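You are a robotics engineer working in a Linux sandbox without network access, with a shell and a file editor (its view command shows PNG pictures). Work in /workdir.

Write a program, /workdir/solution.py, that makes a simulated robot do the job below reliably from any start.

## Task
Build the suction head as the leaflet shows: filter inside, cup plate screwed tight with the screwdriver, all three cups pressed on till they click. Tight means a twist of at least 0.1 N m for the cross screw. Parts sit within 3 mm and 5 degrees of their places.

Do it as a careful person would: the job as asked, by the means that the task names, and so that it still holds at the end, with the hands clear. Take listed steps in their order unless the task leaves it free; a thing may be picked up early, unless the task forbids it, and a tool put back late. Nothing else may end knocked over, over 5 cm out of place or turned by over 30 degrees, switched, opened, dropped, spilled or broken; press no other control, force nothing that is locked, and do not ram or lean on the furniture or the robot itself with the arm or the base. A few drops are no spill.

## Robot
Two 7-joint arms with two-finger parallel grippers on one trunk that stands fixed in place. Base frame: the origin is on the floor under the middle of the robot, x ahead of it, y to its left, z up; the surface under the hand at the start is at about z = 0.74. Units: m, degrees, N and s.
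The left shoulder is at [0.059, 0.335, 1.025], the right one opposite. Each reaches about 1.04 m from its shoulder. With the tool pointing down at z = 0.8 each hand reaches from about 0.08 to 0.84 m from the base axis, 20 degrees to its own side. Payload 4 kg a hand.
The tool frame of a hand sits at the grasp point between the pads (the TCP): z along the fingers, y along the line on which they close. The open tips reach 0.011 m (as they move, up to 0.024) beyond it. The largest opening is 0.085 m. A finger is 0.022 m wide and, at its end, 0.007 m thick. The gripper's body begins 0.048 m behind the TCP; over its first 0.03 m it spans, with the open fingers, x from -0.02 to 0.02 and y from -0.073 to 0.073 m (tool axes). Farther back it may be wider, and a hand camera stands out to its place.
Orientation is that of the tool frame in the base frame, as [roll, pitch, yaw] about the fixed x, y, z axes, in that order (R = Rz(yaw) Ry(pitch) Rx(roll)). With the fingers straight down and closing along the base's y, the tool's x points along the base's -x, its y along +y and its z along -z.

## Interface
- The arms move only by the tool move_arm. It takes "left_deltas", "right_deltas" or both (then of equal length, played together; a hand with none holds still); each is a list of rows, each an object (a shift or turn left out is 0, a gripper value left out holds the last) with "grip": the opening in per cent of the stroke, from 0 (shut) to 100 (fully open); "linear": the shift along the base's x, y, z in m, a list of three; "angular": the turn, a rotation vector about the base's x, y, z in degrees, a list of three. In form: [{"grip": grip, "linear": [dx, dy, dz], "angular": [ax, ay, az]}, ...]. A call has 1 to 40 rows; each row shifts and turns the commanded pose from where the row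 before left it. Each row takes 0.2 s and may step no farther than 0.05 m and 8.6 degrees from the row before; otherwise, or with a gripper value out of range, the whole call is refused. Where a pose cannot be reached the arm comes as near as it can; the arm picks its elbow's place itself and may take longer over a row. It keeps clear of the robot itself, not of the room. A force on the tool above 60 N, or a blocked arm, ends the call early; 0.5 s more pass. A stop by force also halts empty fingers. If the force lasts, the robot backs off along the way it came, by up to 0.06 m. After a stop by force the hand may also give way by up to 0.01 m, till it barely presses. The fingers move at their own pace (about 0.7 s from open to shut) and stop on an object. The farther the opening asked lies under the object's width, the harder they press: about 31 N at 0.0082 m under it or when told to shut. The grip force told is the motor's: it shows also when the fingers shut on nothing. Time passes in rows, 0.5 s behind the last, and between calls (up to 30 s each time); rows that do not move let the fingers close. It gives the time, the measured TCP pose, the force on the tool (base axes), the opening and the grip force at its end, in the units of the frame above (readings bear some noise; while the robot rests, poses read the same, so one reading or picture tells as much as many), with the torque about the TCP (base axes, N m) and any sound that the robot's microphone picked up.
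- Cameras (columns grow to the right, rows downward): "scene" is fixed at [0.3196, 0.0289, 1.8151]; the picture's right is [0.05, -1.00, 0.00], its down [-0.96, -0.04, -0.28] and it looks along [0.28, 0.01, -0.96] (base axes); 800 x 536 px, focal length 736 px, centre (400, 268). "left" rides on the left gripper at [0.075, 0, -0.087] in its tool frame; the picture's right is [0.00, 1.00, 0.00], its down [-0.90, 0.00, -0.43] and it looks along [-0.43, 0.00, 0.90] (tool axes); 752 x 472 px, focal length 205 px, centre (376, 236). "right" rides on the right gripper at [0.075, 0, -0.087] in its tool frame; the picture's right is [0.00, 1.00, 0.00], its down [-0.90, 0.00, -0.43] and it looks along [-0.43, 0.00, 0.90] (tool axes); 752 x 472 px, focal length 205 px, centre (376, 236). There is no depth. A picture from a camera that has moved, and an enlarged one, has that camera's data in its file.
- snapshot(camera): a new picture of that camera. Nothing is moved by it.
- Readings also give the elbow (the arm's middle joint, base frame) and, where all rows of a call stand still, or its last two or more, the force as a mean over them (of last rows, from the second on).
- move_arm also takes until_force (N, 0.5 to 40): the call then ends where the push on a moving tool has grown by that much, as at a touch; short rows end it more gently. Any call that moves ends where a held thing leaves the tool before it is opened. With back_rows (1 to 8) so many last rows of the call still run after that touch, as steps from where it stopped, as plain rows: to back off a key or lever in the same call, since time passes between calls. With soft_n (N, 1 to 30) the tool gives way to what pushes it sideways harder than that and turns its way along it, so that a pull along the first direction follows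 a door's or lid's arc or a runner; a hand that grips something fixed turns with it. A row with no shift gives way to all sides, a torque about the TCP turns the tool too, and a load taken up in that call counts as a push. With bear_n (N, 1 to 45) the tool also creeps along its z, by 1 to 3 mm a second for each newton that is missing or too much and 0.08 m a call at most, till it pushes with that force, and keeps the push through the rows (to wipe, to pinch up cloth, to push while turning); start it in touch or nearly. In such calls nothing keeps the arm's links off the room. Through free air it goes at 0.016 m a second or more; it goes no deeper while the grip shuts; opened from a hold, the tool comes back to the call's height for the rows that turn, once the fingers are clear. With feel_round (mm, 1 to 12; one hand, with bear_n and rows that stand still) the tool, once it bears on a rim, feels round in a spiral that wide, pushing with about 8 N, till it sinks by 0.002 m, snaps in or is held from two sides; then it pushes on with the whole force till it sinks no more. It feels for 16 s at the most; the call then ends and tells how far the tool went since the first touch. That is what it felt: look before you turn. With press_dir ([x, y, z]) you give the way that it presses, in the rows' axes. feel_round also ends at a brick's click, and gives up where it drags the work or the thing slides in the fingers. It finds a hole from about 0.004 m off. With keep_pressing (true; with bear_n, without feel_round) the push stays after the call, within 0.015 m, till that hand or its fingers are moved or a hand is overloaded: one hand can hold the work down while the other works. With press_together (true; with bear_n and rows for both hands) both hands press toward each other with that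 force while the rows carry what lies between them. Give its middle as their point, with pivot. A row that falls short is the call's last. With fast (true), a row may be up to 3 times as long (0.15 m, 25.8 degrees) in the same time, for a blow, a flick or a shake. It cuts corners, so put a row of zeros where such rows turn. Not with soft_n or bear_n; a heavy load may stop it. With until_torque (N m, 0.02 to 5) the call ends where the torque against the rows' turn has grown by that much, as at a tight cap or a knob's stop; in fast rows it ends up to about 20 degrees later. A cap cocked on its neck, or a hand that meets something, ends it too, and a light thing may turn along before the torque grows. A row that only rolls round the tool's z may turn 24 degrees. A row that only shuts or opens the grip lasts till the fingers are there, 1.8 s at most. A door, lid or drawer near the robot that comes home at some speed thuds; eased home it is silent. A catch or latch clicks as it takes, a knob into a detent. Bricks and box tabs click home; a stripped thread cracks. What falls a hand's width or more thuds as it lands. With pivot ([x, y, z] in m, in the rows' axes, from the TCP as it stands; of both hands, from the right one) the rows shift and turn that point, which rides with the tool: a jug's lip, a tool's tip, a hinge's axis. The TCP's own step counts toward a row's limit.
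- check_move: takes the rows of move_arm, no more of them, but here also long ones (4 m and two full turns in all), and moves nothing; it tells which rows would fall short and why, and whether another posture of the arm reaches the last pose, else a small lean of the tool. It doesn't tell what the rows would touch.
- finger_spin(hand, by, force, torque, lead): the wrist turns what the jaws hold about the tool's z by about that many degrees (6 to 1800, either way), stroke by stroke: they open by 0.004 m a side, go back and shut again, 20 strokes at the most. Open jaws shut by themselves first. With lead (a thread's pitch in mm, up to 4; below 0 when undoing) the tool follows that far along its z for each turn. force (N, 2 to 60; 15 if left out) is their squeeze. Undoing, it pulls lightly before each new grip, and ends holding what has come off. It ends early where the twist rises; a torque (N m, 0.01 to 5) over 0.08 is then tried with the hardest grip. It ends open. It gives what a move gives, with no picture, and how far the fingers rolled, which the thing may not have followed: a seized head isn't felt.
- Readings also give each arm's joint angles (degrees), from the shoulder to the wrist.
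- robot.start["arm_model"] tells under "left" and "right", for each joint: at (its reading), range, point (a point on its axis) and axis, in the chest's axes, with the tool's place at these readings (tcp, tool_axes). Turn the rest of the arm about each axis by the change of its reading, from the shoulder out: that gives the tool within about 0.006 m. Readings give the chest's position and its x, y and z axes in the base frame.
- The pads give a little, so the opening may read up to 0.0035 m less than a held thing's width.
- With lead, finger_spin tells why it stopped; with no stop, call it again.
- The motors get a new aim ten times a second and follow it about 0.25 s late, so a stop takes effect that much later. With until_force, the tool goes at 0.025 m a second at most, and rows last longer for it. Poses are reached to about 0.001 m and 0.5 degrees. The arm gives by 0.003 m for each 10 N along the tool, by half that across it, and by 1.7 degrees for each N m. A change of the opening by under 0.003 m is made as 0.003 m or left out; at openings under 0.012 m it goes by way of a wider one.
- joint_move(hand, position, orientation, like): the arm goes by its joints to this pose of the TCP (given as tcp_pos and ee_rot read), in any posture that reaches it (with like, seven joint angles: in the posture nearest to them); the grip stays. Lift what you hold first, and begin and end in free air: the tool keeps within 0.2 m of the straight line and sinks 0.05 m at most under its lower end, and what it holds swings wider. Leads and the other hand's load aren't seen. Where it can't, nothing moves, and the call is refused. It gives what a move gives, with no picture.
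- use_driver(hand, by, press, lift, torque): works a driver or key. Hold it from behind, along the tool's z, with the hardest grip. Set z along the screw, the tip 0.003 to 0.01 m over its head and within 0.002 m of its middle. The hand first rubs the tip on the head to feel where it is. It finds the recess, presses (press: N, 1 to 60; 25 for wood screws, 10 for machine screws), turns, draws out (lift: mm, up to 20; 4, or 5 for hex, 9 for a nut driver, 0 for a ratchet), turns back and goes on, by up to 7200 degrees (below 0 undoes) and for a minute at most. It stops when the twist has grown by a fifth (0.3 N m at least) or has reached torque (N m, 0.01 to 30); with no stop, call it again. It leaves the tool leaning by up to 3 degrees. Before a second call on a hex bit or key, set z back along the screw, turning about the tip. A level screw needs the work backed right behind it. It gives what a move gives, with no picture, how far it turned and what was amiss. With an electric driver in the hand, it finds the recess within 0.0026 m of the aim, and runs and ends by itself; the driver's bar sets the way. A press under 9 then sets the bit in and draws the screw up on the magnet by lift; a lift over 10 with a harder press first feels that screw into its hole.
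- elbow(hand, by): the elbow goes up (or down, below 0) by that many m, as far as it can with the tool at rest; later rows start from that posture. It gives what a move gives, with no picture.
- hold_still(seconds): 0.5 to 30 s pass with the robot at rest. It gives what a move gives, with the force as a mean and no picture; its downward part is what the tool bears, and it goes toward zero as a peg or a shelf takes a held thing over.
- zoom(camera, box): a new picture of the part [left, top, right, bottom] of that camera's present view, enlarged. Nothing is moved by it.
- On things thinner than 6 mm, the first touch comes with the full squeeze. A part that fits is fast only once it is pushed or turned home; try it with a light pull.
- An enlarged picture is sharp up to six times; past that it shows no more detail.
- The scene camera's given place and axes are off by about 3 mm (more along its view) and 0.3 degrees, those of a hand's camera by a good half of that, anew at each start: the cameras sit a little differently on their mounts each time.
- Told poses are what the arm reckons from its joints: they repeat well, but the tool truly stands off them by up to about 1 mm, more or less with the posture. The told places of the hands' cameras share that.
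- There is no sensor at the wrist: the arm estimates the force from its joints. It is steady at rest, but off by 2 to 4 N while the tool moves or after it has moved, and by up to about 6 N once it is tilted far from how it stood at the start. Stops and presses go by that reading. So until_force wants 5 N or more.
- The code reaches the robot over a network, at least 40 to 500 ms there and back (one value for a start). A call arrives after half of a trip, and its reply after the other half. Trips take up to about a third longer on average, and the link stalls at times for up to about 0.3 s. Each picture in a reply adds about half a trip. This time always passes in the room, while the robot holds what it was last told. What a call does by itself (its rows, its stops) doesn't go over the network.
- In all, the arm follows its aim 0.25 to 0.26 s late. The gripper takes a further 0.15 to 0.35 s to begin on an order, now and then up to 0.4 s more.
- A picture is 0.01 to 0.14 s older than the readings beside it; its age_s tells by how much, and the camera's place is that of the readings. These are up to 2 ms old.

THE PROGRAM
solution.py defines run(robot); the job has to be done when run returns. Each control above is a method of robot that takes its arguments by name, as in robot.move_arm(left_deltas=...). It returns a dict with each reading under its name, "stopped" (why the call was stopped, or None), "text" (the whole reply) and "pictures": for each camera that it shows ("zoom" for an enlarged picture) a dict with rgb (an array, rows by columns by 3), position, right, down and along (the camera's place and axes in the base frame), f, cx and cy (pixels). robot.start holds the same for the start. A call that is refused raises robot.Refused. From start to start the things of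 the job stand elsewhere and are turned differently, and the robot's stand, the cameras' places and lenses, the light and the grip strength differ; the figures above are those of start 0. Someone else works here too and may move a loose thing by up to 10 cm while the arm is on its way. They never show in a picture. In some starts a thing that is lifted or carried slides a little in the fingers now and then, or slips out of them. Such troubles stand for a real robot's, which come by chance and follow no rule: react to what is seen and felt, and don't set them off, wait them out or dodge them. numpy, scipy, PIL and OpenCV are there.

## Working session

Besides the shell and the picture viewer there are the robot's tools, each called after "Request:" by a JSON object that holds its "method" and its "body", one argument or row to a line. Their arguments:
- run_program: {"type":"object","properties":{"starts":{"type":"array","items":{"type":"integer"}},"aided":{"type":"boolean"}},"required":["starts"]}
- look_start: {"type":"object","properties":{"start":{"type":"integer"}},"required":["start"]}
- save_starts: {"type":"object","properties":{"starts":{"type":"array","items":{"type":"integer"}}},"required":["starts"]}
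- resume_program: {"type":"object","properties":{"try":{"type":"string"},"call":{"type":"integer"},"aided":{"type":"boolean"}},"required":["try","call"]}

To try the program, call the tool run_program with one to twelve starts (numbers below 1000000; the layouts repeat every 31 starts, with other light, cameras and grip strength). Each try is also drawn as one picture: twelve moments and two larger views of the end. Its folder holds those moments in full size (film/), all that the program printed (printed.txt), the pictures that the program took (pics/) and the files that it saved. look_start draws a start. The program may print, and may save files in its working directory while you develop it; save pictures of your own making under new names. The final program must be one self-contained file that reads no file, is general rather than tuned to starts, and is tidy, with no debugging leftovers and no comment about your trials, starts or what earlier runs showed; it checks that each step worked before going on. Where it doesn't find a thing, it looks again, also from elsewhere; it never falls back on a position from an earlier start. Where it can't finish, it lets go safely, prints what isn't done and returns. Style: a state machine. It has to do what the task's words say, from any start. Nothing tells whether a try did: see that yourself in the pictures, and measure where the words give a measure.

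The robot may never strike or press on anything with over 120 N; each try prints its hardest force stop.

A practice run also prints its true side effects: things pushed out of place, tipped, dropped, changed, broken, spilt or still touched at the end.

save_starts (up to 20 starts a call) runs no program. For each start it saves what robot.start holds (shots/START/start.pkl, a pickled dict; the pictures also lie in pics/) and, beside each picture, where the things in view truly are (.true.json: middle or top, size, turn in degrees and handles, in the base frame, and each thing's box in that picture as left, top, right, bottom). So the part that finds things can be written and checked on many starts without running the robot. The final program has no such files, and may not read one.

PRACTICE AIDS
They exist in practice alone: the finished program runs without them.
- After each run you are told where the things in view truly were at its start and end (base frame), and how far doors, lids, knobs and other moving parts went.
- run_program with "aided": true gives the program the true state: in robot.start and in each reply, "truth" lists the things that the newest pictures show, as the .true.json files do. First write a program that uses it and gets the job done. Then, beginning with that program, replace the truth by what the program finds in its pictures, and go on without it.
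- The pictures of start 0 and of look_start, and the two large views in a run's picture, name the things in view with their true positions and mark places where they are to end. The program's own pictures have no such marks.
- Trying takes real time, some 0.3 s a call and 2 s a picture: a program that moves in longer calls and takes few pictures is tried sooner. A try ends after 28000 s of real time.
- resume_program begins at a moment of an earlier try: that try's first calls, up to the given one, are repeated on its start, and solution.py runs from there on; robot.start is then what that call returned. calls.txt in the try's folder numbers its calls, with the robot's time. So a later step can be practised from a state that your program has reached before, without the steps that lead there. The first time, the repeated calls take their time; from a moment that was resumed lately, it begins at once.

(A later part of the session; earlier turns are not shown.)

```bash
cd /workdir && grep -v "fit in confirm" runs/029_start8/log.txt | cut -c1-170 | sed -n '/^\[1[7-9][0-9] /,/^\[3[3-9][0-9] /p' | head -40; awk '$1>=198 && $1<=207' runs/029_start8/moves.txt | cut -c1-200
```

```text
[170 234s]   load screw q0.43 at [ 0.6001 -0.0448  0.8406] tilt 1 | off [ 0.1 -0.8 -0.4] tilt 1 yaw -123.0 moved [-0.4  0.4  0.1] [-0.2  0.9  0.7] open 0.0104
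[170 234s]   fit in bring q0.58 moved [ 1.4 -1.6  0. ] [0. 0. 0.] to [ 0.6006 -0.0467  0.817 ]
[170 234s]  set_in [ 0.5956 -0.0632  0.848 ] yaw -105 lean 67@-105 q [-38.7, 82.2, -69.7, 102.5, 2.4, 11.8, 88.5]
[176 243s]    poke False [-0.5  0.4 -2.3] [-3.1, 2.1, 2.3]
[179 248s] STATE stand_screw
[188 261s]   see(hand) screw q0.50 at [ 0.7285 -0.0129  0.7443] tilt 78 | off [ 0.5 -0.9  0.3] tilt 78 yaw 26.0
[188 261s]  grasp screw right [ 0.7263 -0.0195  0.7658] yaw -109 lean 10@-109 open 0.018 cost -0.5
[203 285s]   closed 0.0109 off [0.6 0.2 0.7] q [12.9, 75.3, -38.3, 34.2, 31.4, 69.7, 39.1]
[206 294s]    stop: stopped in row 28 (right hand): the held thing left the tool; the commanded pose is now the measured one
[206 294s]  put down [0.4357 0.1161 0.7883] yaw -30 lean 10@-28
[206 294s] !! stand_screw: the screw slipped out of the right hand
[207 296s] STATE stand_screw
[221 301s]   see(scene) screw q0.37 at [0.48   0.0587 0.7443] tilt 78 | off [ 3.  -0.3 -4.7] tilt 180 yaw 154.0
[226 313s]   see(hand) screw q0.40 at [0.4736 0.0567 0.7443] tilt 78 | off [-3.4 -2.3 -4.7] tilt 180 yaw 154.0
[226 313s]  grasp screw right [0.4793 0.0584 0.7658] yaw -163 lean 10@-163 open 0.018 cost -0.2
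[241 337s]   closed 0.0104 off [-0.  -0.2  1.2] q [34.8, 50.0, -17.7, 89.2, 31.0, 37.4, -52.6]
[248 352s]  put down [0.4048 0.1177 0.8174] yaw 150 lean 10@150
[261 357s]   see(scene) screw q0.36 at [0.4061 0.118  0.7443] tilt 78 | off [ 3.1  0.  -4.7] tilt 180 yaw 107.0
[266 367s]   see(hand) screw q0.47 at [0.4052 0.1198 0.7443] tilt 78 | off [ 2.2  1.8 -4.7] tilt 180 yaw 107.0
[266 367s]  grasp screw left [0.3926 0.114  0.765 ] yaw 25 lean 0@-180 open 0.018 cost 4.0
[280 388s]   closed 0.0109 off [ 0.2 -0.1  0. ] q [12.1, 42.5, -29.9, 115.1, 38.5, 32.6, 86.6]
[285 399s]   load screw q0.31 at [0.6   0.025 0.839] tilt 2 | off [ 1. -3. -8.] tilt 102 yaw -167.0 moved [-4.2  0.6 -0.1] [0.2 1.4 1.6] open 0.0109
[285 399s]   fit in bring q0.66 moved [-0.2  0.8  0. ] [0. 0. 0.] to [0.5998 0.0257 0.817 ]
[285 399s]  set_in [0.5967 0.0416 0.8482] yaw 105 lean 77@104 q [-39.7, 95.3, -75.0, 100.0, 1.1, 13.5, 100.4]
[288 405s]    poke False [ 0.2 -0.3 -3. ] [0.1, -3.1, 0.2]
[291 409s] STATE stand_screw
[309 422s]   see(hand) cup q0.37 at [ 0.7435 -0.2949  0.7568] tilt 32 | off [-0.5  1.1 -1.2] tilt 0 yaw -63.0
[319 422s]   see(hand) screw q0.41 at [ 0.4853 -0.1904  0.7443] tilt 78 | off [-114.7 -145.4  -79.7] tilt 0 yaw -117.0
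[320 422s]   see(hand) screw q0.25 at [ 0.6988 -0.3116  0.7443] tilt 78 | off [  98.8 -266.6  -79.7] tilt 0 yaw -117.0
[321 422s]   see(hand) screw q0.25 at [ 0.6989 -0.2833  0.7443] tilt 78 | off [  98.9 -238.3  -79.7] tilt 0 yaw -117.0
[322 422s]   see(hand) screw q0.25 at [ 0.6993 -0.2202  0.7443] tilt 78 | off [  99.3 -175.2  -79.7] tilt 0 yaw -117.0
[323 422s]   see(hand) screw q0.24 at [ 0.6989 -0.3168  0.7443] tilt 78 | off [  98.9 -271.8  -79.7] tilt 0 yaw -117.0
[328 434s] !! stand_screw: there is no way to take the screw
[328 434s] STATE stand_screw
[344 444s]   see(hand) cup q0.62 at [ 0.7428 -0.3007  0.758 ] tilt 0 | off [-1.2 -4.7  0. ] tilt 0 yaw -63.0
198 move_arm right 3 {} [] [0.7258, -0.0198, 0.7666] [179.6, -10.2, 71.1] F [-2.4, -0.3, 1.8] w 0.0184 0.1 [12.5, 74.6, -38.2, 36.1, 31.7, 68.3, 38.4] 
200 move_arm right 3 {} [] [0.7257, -0.0194, 0.7663] [-179.9, -9.9, 71.6] F [-1.9, 1.4, 0.9] w 0.0184 0.1 [12.8, 75.2, -38.4, 34.5, 31.5, 69.6, 39.4] 
202 move_arm right 3 {} [] [0.7269, -0.0193, 0.7663] [-179.9, -9.9, 71.6] F [-1.1, 0.3, -0.5] w 0.0184 0.0 [12.9, 75.4, -38.4, 34.0, 31.5, 69.9, 39.6] 
203 move_arm right 1 {} [{'grip': 0.0}] [0.7269, -0.0193, 0.7665] [-179.9, -9.9, 71.1] F [-0.7, -0.4, 0.2] w 0.0109 36.0 [12.9, 75.3, -38.3, 34.2, 31.4, 69.7, 39.1] 
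204 move_arm right 5 {} [] [0.7265, -0.0197, 0.7858] [-179.9, -9.9, 71.1] F [-0.5, -0.1, 0.4] w 0.0109 36.1 [13.1, 73.9, -38.3, 33.6, 30.9, 71.5, 39.2] 
206 move_arm right 28 {} [] [0.4357, 0.1161, 0.7883] [-179.6, -10.3, 150.1] F [-1.7, -0.3, 0.9] w 0.0 28.4 [22.3, 64.9, -51.7, 69.7, 39.2, 65.8, 79.5] stopped in row 28 (right hand): the held thing le
207 move_arm right 6 {} [] [0.4353, 0.1157, 0.8392] [-179.7, -10.2, 150.1] F [-2.6, -0.7, 1.0] w 0.0 28.6 [22.1, 61.0, -53.3, 67.8, 36.6, 70.8, 80.3] 
```

```bash
cd /workdir && grep -v "fit in confirm" runs/029_start5/log.txt | cut -c1-170 | sed -n '/^\[3[0-9][0-9] /,/^\[37[0-9] /p' | head -30; awk '$1>=336 && $1<=345' runs/029_start5/moves.txt | cut -c1-200;  grep -v "fit in confirm" runs/029_start0/log.txt | cut -c1-170 | sed -n '/^\[29[0-9] /,/^\[35[0-9] /p' | head -20; awk '$1>=308 && $1<=314' runs/029_start0/moves.txt | cut -c1-200; ls runs/029_start5/film; ls runs/029_start5/pics | grep scene.png | tail -3
```

```text
[301 405s]   closed 0.0104 off [ 0.2  0.2 -0.5] q [16.0, 73.5, -8.7, 30.1, 8.6, 76.4, 60.1]
[307 418s]   load screw q0.52 at [0.6001 0.1562 0.8406] tilt 1 | off [ 0.1  0.2 -0.4] tilt 1 yaw -90.0 moved [-1.5  0.4  0.1] [ 0.3  0.3 -1.2] open 0.0104
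[307 418s]   fit in bring q0.64 moved [-0.7 -0.1  0. ] [0. 0. 0.] to [0.5989 0.1558 0.817 ]
[307 418s]  set_in [0.5943 0.1396 0.8453] yaw -107 lean 78@-106 q [62.7, 83.8, 48.6, 50.0, 19.9, 91.7, -116.2]
[313 426s]    poke False [ 1.4 -0.4 -3.2] [4.3, -2.7, -0.2]
[316 431s] STATE stand_screw
[319 440s] STATE take_driver
[325 447s]   see(hand) screwdriver q0.61 at [0.3957 0.0133 0.7548] tilt 87 | off [-0.3  0.3 -0.2] tilt 0 yaw -96.0
[325 447s]  grasp screwdriver right [ 0.394  -0.0026  0.7708] yaw -96 lean 0@-180 open 0.022 cost -1.6
[338 465s]   closed 0.0059 off [-0.2 -0.6  0.1] q [29.9, 45.0, -21.9, 101.2, 24.5, 38.6, 18.3]
[341 469s]    stop: stopped in row 9 (right hand): the held thing left the tool; the commanded pose is now the measured one
[341 469s] !! take_driver: the screwdriver slipped out of the right hand
[342 470s] STATE take_driver
[350 479s]   see(hand) cup q0.67 at [ 0.7469 -0.0188  0.758 ] tilt 0 | off [-0.1  0.2  0. ] tilt 0 yaw -118.0
[351 479s]   see(hand) cup q0.30 at [ 0.7125 -0.1049  0.7568] tilt 95 | off [-2.5 27.1 -1.2] tilt 0 yaw -43.0
[369 507s] !! take_driver: no screwdriver is to be seen
[370 510s] STATE take_driver
[378 518s]   see(hand) cup q0.68 at [ 0.7469 -0.0204  0.7568] tilt 90 | off [-0.1 -1.4 -1.2] tilt 0 yaw -118.0
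[379 518s]   see(hand) cup q0.27 at [ 0.71   -0.106   0.7568] tilt 87 | off [-5.  26.  -1.2] tilt 0 yaw -43.0
[392 538s]   see(hand) cup q0.69 at [ 0.7462 -0.0182  0.758 ] tilt 0 | off [-0.8  0.8  0. ] tilt 0 yaw -118.0
[398 546s] !! take_driver: no screwdriver is to be seen
[399 548s] STATE take_driver
[407 557s]   see(hand) cup q0.67 at [ 0.7469 -0.0188  0.758 ] tilt 0 | off [-0.1  0.2  0. ] tilt 0 yaw -118.0
[408 557s]   see(hand) cup q0.24 at [ 0.7127 -0.0934  0.7568] tilt 94 | off [-2.3 38.6 -1.2] tilt 0 yaw -43.0
[426 585s] !! take_driver: no screwdriver is to be seen
[427 587s] STATE take_driver
[435 596s]   see(hand) cup q0.68 at [ 0.7467 -0.0186  0.758 ] tilt 0 | off [-0.3  0.4  0. ] tilt 0 yaw -118.0
[436 596s]   see(hand) cup q0.29 at [ 0.7125 -0.0959  0.7568] tilt 94 | off [-2.5 36.1 -1.2] tilt 0 yaw -43.0
[454 624s] !! take_driver: no screwdriver is to be seen
[455 626s] STATE take_driver
337 move_arm right 3 {} [] [0.3938, -0.0031, 0.771] [-179.7, -0.2, 83.7] F [0.4, -1.1, 0.1] w 0.0224 0.0 [29.9, 45.0, -21.9, 101.2, 24.5, 38.6, 18.3] 
338 move_arm right 1 {} [{'grip': 0.0}] [0.3938, -0.0032, 0.7709] [-179.7, -0.1, 83.7] F [0.0, -1.0, 0.1] w 0.0059 35.7 [29.9, 45.0, -21.9, 101.2, 24.5, 38.6, 18.3] 
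339 move_arm right 5 {} [] [0.3936, -0.0027, 0.7912] [-179.8, -0.1, 83.7] F [0.0, -1.2, -2.6] w 0.0059 35.2 [29.3, 42.9, -23.1, 100.6, 23.4, 41.4, 19.1] 
341 move_arm right 12 {} [] [0.4119, -0.0083, 0.8532] [-178.7, -28.5, 87.7] F [0.0, -1.6, -2.1] w 0.0 29.1 [-6.6, 41.7, -48.6, 113.6, 14.8, 21.2, 45.1] stopped in row 9 (right hand): the held thing le
342 move_arm right 6 {} [] [0.412, -0.0082, 0.9032] [-178.7, -28.5, 87.6] F [-1.6, -1.3, -2.7] w 0.0 29.5 [-10.3, 37.1, -54.2, 110.6, 11.7, 29.2, 45.4] 
344 move_arm right 15 {} [] [0.2792, -0.5498, 0.9499] [179.9, -0.3, 89.9] F [-0.9, 0.5, 0.8] w 0.0 29.6 [-103.4, 23.3, -75.4, 116.4, 25.9, 60.1, 105.5] 
[295 398s]   see(hand) screwdriver q0.57 at [ 0.5498 -0.1267  0.7548] tilt 87 | off [-1.2  1.3 -0.2] tilt 0 yaw -81.0
[295 398s]  grasp screwdriver right [ 0.5524 -0.1424  0.7708] yaw -81 lean 0@-180 open 0.014 cost 0.6
[309 418s]   closed 0.0061 off [ 0.  -0.1 -0. ] q [8.9, 50.0, -20.3, 87.9, 21.5, 46.3, 61.2]
[312 422s]    stop: stopped in row 8 (right hand): the held thing left the tool; the commanded pose is now the measured one
[312 422s] !! take_driver: the screwdriver slipped out of the right hand
[313 424s] STATE take_driver
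[317 428s]   see(scene) screwdriver q0.60 at [ 0.5166 -0.1061  0.7548] tilt 87
[322 434s]   see(hand) screwdriver q0.56 at [ 0.5176 -0.1029  0.7548] tilt 87 | off [-0.4  2.1 -0.2] tilt 22 yaw -88.0
[322 434s]  grasp screwdriver right [ 0.5184 -0.1188  0.7708] yaw -87 lean 0@-180 open 0.022 cost -2.1
[335 453s]   closed 0.0061 off [-0.  -0.2 -0.2] q [8.9, 49.1, -25.9, 93.1, 28.1, 44.4, 45.4]
[343 465s]   fit in hand_over q0.52 moved [-0.8  2.4 -3.4] [ 0.2  0.3 -0.3] to [0.4192 0.0205 0.8794]
[353 482s] STATE tighten
308 move_arm right 3 {} [] [0.5527, -0.1423, 0.7711] [-179.7, 0.1, 98.8] F [1.4, 0.8, -0.5] w 0.0141 0.0 [9.0, 49.9, -20.2, 88.0, 21.6, 46.3, 61.2] 
309 move_arm right 1 {} [{'grip': 0.0}] [0.5524, -0.1425, 0.7708] [-179.7, 0.1, 98.8] F [0.5, 0.5, -0.8] w 0.0061 29.5 [8.9, 50.0, -20.3, 87.9, 21.5, 46.3, 61.2] 
310 move_arm right 5 {} [] [0.552, -0.1423, 0.7915] [-179.6, 0.2, 98.8] F [1.8, -0.1, -1.6] w 0.0061 30.0 [8.6, 48.1, -21.0, 87.3, 20.8, 48.9, 61.7] 
312 move_arm right 13 {} [] [0.4889, -0.0785, 0.8381] [178.4, -19.7, 94.8] F [2.8, 0.8, 1.2] w 0.0 25.2 [-4.2, 41.6, -35.6, 102.1, 8.0, 34.4, 65.8] stopped in row 8 (right hand): the held thing left t
313 move_arm right 6 {} [] [0.4888, -0.0791, 0.8887] [178.3, -19.7, 94.7] F [1.4, -0.6, 0.6] w 0.0 24.9 [-6.0, 36.8, -38.2, 99.2, 5.8, 41.8, 65.8] 
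00_0s.png
01_38s.png
02_107s.png
03_155s.png
04_281s.png
05_418s.png
06_541s.png
07_623s.png
08_748s.png
09_831s.png
10_1031s.png
11_1109s.png
758_scene.png
786_scene.png
814_scene.png
```

View /workdir/runs/029_start5/film.png

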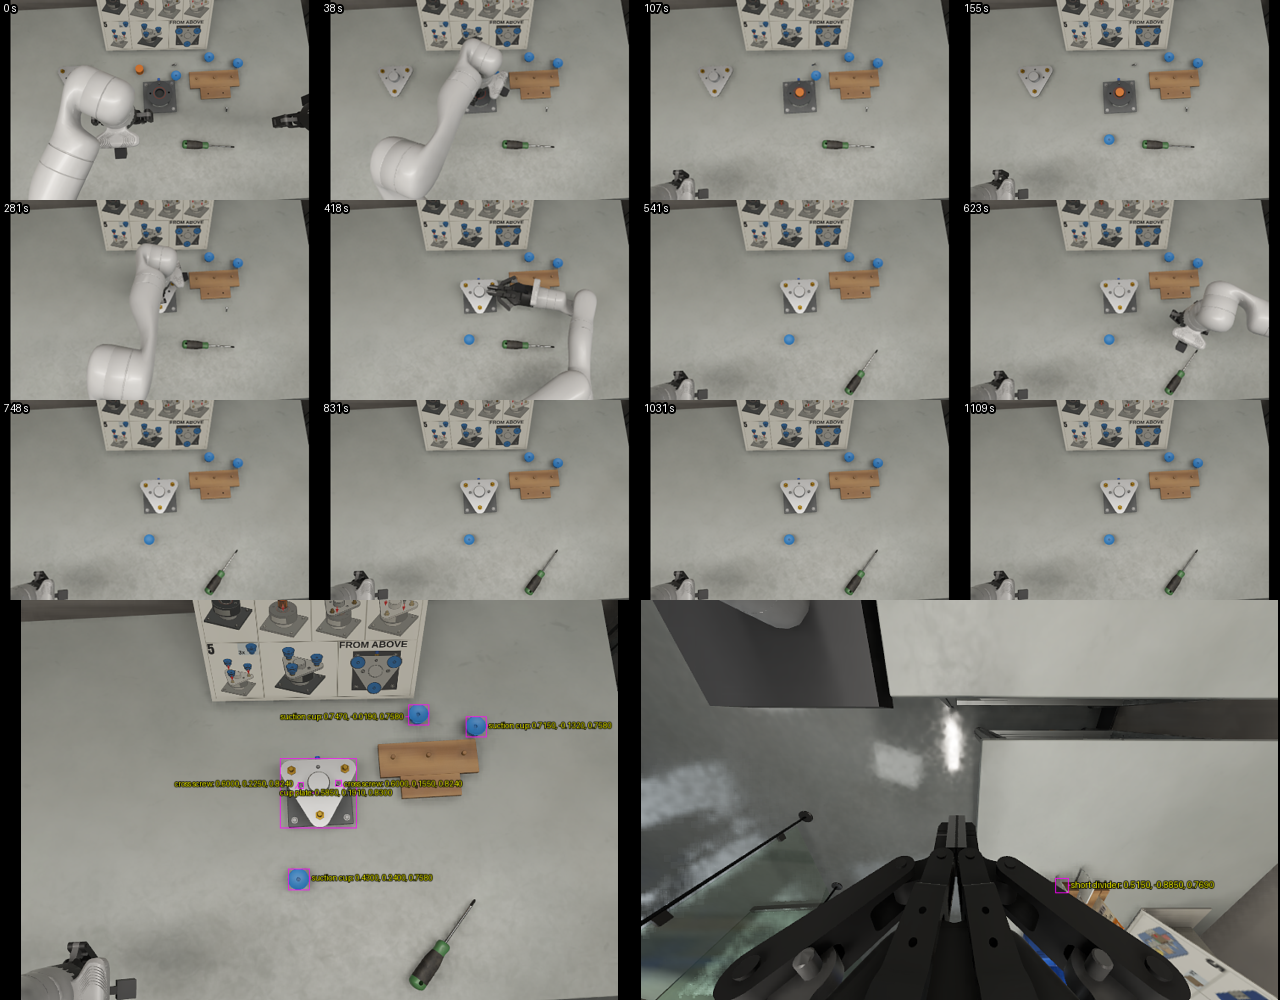

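```bash
cd /workdir; wc -l src/*; cat src/10_geometry* src/15_models*
```

```text
  143 src/10_geometry.py
  126 src/15_models.py
  206 src/20_vision.py
  259 src/30_arm.py
  213 src/40_bench.py
  128 src/50_planner.py
  378 src/60_hands.py
  203 src/70_job.py
 1656 total
"""Builds the suction head: filter, cup plate, two screws and three cups.

The job is a state machine (class Job). Each state finds what it needs in new
pictures, acts, checks the outcome and names the next state. Poses are 4 x 4
matrices in the base frame; lengths are in m, angles in degrees.
"""
import functools
import itertools
from collections import Counter
from contextlib import suppress
from dataclasses import dataclass, field

import cv2
import numpy as np
from scipy.ndimage import map_coordinates
from scipy.spatial.transform import Rotation

X, Y, Z = np.eye(3)
TABLE = 0.74


class Setback(Exception):
    """A step did not work; its state may be tried again."""


# --------------------------------------------------------------------- geometry

def unit(v):
    v = np.asarray(v, float)
    return v / np.linalg.norm(v, axis=-1, keepdims=True)


def turn(axis, degrees):
    return cv2.Rodrigues(unit(axis) * np.radians(degrees))[0]


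def rotation_vector(R):
    return Rotation.from_matrix(R).as_rotvec(degrees=True)


def heading(degrees):
    return turn(Z, degrees) @ X


def bearing(v):
    return float(np.degrees(np.arctan2(v[1], v[0])))


def wrap(degrees):
    return (degrees + 180.0) % 360.0 - 180.0


def angle(a, b):
    return float(np.degrees(np.arccos(np.clip(unit(a) @ unit(b), -1, 1))))


def swing(a, b):
    """The least rotation that takes direction a to direction b."""
    axis = np.cross(a, b)
    return turn(axis, angle(a, b)) if np.linalg.norm(axis) > 1e-9 else np.eye(3)


def axes(z, x):
    """The rotation with this z axis and its x axis nearest to x."""
    z = unit(z)
    y = unit(np.cross(z, x))
    return np.column_stack([np.cross(y, z), y, z])


def pose(position=(0, 0, 0), rotation=np.eye(3)):
    T = np.eye(4)
    T[:3, :3], T[:3, 3] = rotation, position
    return T


def origin(T):
    return T[:3, 3]


def inverse(T):
    return pose(-T[:3, :3].T @ origin(T), T[:3, :3].T)


def apply(T, points):
    return np.asarray(points, float) @ T[:3, :3].T + origin(T)


def shifted(T, by):
    return pose(by) @ T


def raised(T, by):
    return shifted(T, by * Z)


def backed(T, by):
    """The tool pose T drawn back along its fingers."""
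    return T @ pose(-by * Z)


def apart(a, b):
    """The level distance between two points."""
    return float(np.hypot(*(np.asarray(a)[:2] - np.asarray(b)[:2])))


def difference(A, B):
    """The distance and the angle between two poses."""
    cosine = (np.sum(A[:3, :3] * B[:3, :3]) - 1) / 2
    return float(np.linalg.norm(origin(A) - origin(B))), float(np.degrees(np.arccos(np.clip(cosine, -1, 1))))


def near(A, B, distance, degrees):
    return all(np.less(difference(A, B), (distance, degrees)))


def tool_axes(yaw, lean=(0, 0, 0)):
    """Fingers down, turned by yaw about the vertical, then leaned by a rotation vector."""
    return cv2.Rodrigues(np.radians(lean))[0] @ turn(Z, yaw) @ np.diag([-1.0, 1, -1])


def yaw_and_lean(R):
    lean = swing(-Z, R[:, 2])
    return bearing(-lean.T @ R[:, 0]), rotation_vector(lean)


def ring(radius, z, centre=(0, 0), n=32, phase=0.0):
    a = np.radians(phase + np.arange(n) * 360 / n)
    return np.column_stack([centre[0] + radius * np.cos(a), centre[1] + radius * np.sin(a), np.full(n, z)])


def lathe(*profile, centre=(0, 0)):
    """A turned body as convex solids, from (z, radius) pairs."""
    rings = [ring(r, z, centre) for z, r in profile]
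    return [np.vstack(pair) for pair in zip(rings, rings[1:])]


def box(xs, ys, zs):
    return np.array(list(itertools.product(xs, ys, zs)), float)


def moved(T, solids):
    return [apply(T, s) for s in solids]


# ------------------------------------------------------------- the parts' shapes
# A turned part has its origin at the end that goes into the assembly; its z runs to the other end.

HOUSING_TOP = 0.075
SCREW_HOLES = np.array([[0, 0.035, 0], [0, -0.035, 0]])
NIPPLES = np.array([0.058 * heading(a) for a in (60, -60, 180)])
PLATE_TOP, NIPPLE_TOP, BOSS_TOP = 0.008, 0.023, 0.030
RACK_TOP, RECESS = 0.012, 0.003
FILTER_DEPTH, SCREW_TRAVEL, CUP_SEAT, LOOSE_CUP = 0.024, 0.006, 0.013, 0.021

FILTER = lathe((0, 0.016), (0.038, 0.016))
CUP = lathe((0, 0.0094), (0.012, 0.0094), (0.0162, 0.0162), (0.0178, 0.0162), (0.0213, 0.0128),
            (0.0253, 0.0173), (0.0269, 0.0173), (0.0294, 0.0144), (0.035, 0.0197), (0.036, 0.0197))
SHANK = lathe((0, 0.0022), (0.001, 0.003), (0.014, 0.003))
HEAD = lathe((0.014, 0.0055), (0.017, 0.0055), (0.0183, 0.004))
BIT = lathe((0, 0.001), (0.005, 0.0028), (0.013, 0.0028))
WINGS = [np.vstack([box((-r, r), (-w, w), [z]) for z, r, w in ((0, 6e-4, 3e-4), (0.0045, 0.0028, 3e-4), (0.013, 0.0028, 0.0012))])
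         @ turn(Z, a) for a in (0, 90)]
BLADE = lathe((0.013, 0.003), (0.103, 0.003))
HANDLE = lathe((0.103, 0.0107), (0.107, 0.0128), (0.122, 0.0122), (0.138, 0.0151), (0.154, 0.0164),
               (0.188, 0.0164), (0.197, 0.0153), (0.202, 0.007))
TRIANGLE = [np.vstack([ring(0.0208, z, c) for c in NIPPLES for z in (0, PLATE_TOP)])]
BOSS = lathe((PLATE_TOP, 0.021), (BOSS_TOP, 0.021))
BRASS = [s for c in NIPPLES for s in [np.vstack([ring(0.0084, z, c, 6) for z in (PLATE_TOP, 0.0135)])]
         + lathe((0.0135, 0.0047), (NIPPLE_TOP, 0.0047), centre=c)]
PLATE_HOLES = [ring(0.0037, PLATE_TOP, c) for c in SCREW_HOLES]
PIN_HOLE = [ring(0.0034, PLATE_TOP, (0.035, 0))]

# The fixtures, from the middle of the housing's top.
SEAL = [ring(0.0235, 0.0005)]
TAPPED_HOLES = [ring(0.0032, 0, c) for c in SCREW_HOLES]
BASE_PLATE = [box((-0.0655, 0.0655), (-0.0655, 0.0655), (-HOUSING_TOP, 0.008 - HOUSING_TOP))]
HOUSING = lathe((-HOUSING_TOP, 0.048), (0, 0.048)) + [box((0.04, 0.072), (-0.008, 0.008), (-0.05, -0.028))] \
    + [s for x, y in itertools.product((-0.053, 0.053), repeat=2)
       for s in lathe((-HOUSING_TOP, 0.007), (0.015 - HOUSING_TOP, 0.007), centre=(x, y))]
RACK = [box((0.024, 0.094), (-0.327, -0.127), (-HOUSING_TOP, RACK_TOP - HOUSING_TOP)),
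        box((-0.022, 0.024), (-0.287, -0.167), (-HOUSING_TOP, RACK_TOP - HOUSING_TOP))]
PEGS = [s for y in (-0.155, -0.227, -0.3) for s in lathe((-0.07, 0.005), (-0.05, 0.005), centre=(0.064, y))]

# The leaflet is a tent; it is known by the blue cups in its drawings (across, up the page).
LEAFLET = [box((-d, d), (-0.21, 0.21), (0, 0.265 * (1.08 - d / 0.0965))) for d in np.linspace(0.0965, 0.008, 12)]
LEAFLET_PRINT = np.array([(-0.0965 + 0.342 * up, across, 0.94 * up) for across, up in [
    (-0.161, 0.105), (-0.126, 0.034), (-0.09, 0.105), (-0.011, 0.115), (0.037, 0.091),
    (0.042, 0.132), (0.111, 0.143), (0.124, 0.099), (0.158, 0.082), (0.161, 0.111)]])


@dataclass(eq=False)
class Kind:
    """A kind of loose thing: its looks, how it is gripped, and how it lies on its side."""
    name: str
    count: int
    looks: list
    length: float
    width: float
    grip_at: float
    grip_depth: float
    slope: float = 0.0
    lying_height: float = 0.0
    more_solids: list = field(default_factory=list)

    @property
    def solids(self):
        return [s for _, solids in self.looks for s in solids] + self.more_solids

    @property
    def radius(self):
        return float(np.linalg.norm(np.vstack(self.solids) - self.length / 2 * Z, axis=1).max())

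    def lying(self, foot, direction):
        tilted = axes(turn(Z, direction) @ turn(Y, -self.slope) @ X, Z)
        return pose(foot + self.lying_height * Z, tilted) @ pose(-self.length / 2 * Z)

    def standing(self, foot, yaw=0.0):
        return pose(foot, turn(Z, yaw))


AIR_FILTER = Kind("filter", 1, [("orange", FILTER)], length=0.038,
                  width=0.032, grip_at=0.033, grip_depth=0.006, lying_height=0.016)
CUP_PLATE = Kind("plate", 1, [("brass", BRASS), ("dark", PLATE_HOLES + PIN_HOLE)], length=BOSS_TOP,
                 width=0.042, grip_at=0.021, grip_depth=0.009, more_solids=TRIANGLE + BOSS)
SCREW = Kind("screw", 2, [("rough", SHANK + HEAD)], length=0.018,
             width=0.011, grip_at=0.0157, grip_depth=0.0, slope=12, lying_height=0.0043)
SUCTION_CUP = Kind("cup", 3, [("blue", CUP)], length=0.036,
                   width=0.039, grip_at=0.031, grip_depth=0.014, slope=16, lying_height=0.0168)
DRIVER = Kind("screwdriver", 1, [("dark", HANDLE), ("dark", BIT)], length=0.202,
              width=0.006, grip_at=0.085, grip_depth=0.007, slope=3.3, lying_height=0.0148, more_solids=BLADE)
KINDS = (AIR_FILTER, CUP_PLATE, SCREW, SUCTION_CUP, DRIVER)

# What shows of a thing in the fingers, where that is not its usual look, and of a part in its seat.
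HELD_LOOKS = {SCREW: [("grey", SHANK + HEAD), ("grey", [ring(0.0044, 0.0183)])],
              DRIVER: [("grey", HANDLE), ("grey", BLADE), ("dark", BIT)]}
SEATED_LOOKS = {AIR_FILTER: [("orange", lathe((FILTER_DEPTH, 0.016), (0.038, 0.016)))],
                SCREW: [("grey", [ring(0.0044, 0.018)]), ("grey", [ring(0.0028, 0.018)]),
                        ("grey", lathe((0.014, 0.0053), (0.017, 0.0053), (0.018, 0.0044)))],
                CUP_PLATE: CUP_PLATE.looks, SUCTION_CUP: SUCTION_CUP.looks}


@dataclass(eq=False)
class Thing:
    kind: Kind
    pose: np.ndarray
    quality: float = 1.0

    def along(self, length):
        return apply(self.pose, length * Z)

    @property
    def middle(self):
        return self.along(self.kind.length / 2)

    @property
    def axis(self):
        return self.pose[:3, 2]

    @property
    def upright(self):
        return self.axis[2] > 0.8

    @property
    def solids(self):
        return moved(self.pose, self.kind.solids)

    @property
    def floor(self):
        return np.vstack(self.solids)[:, 2].min()
```

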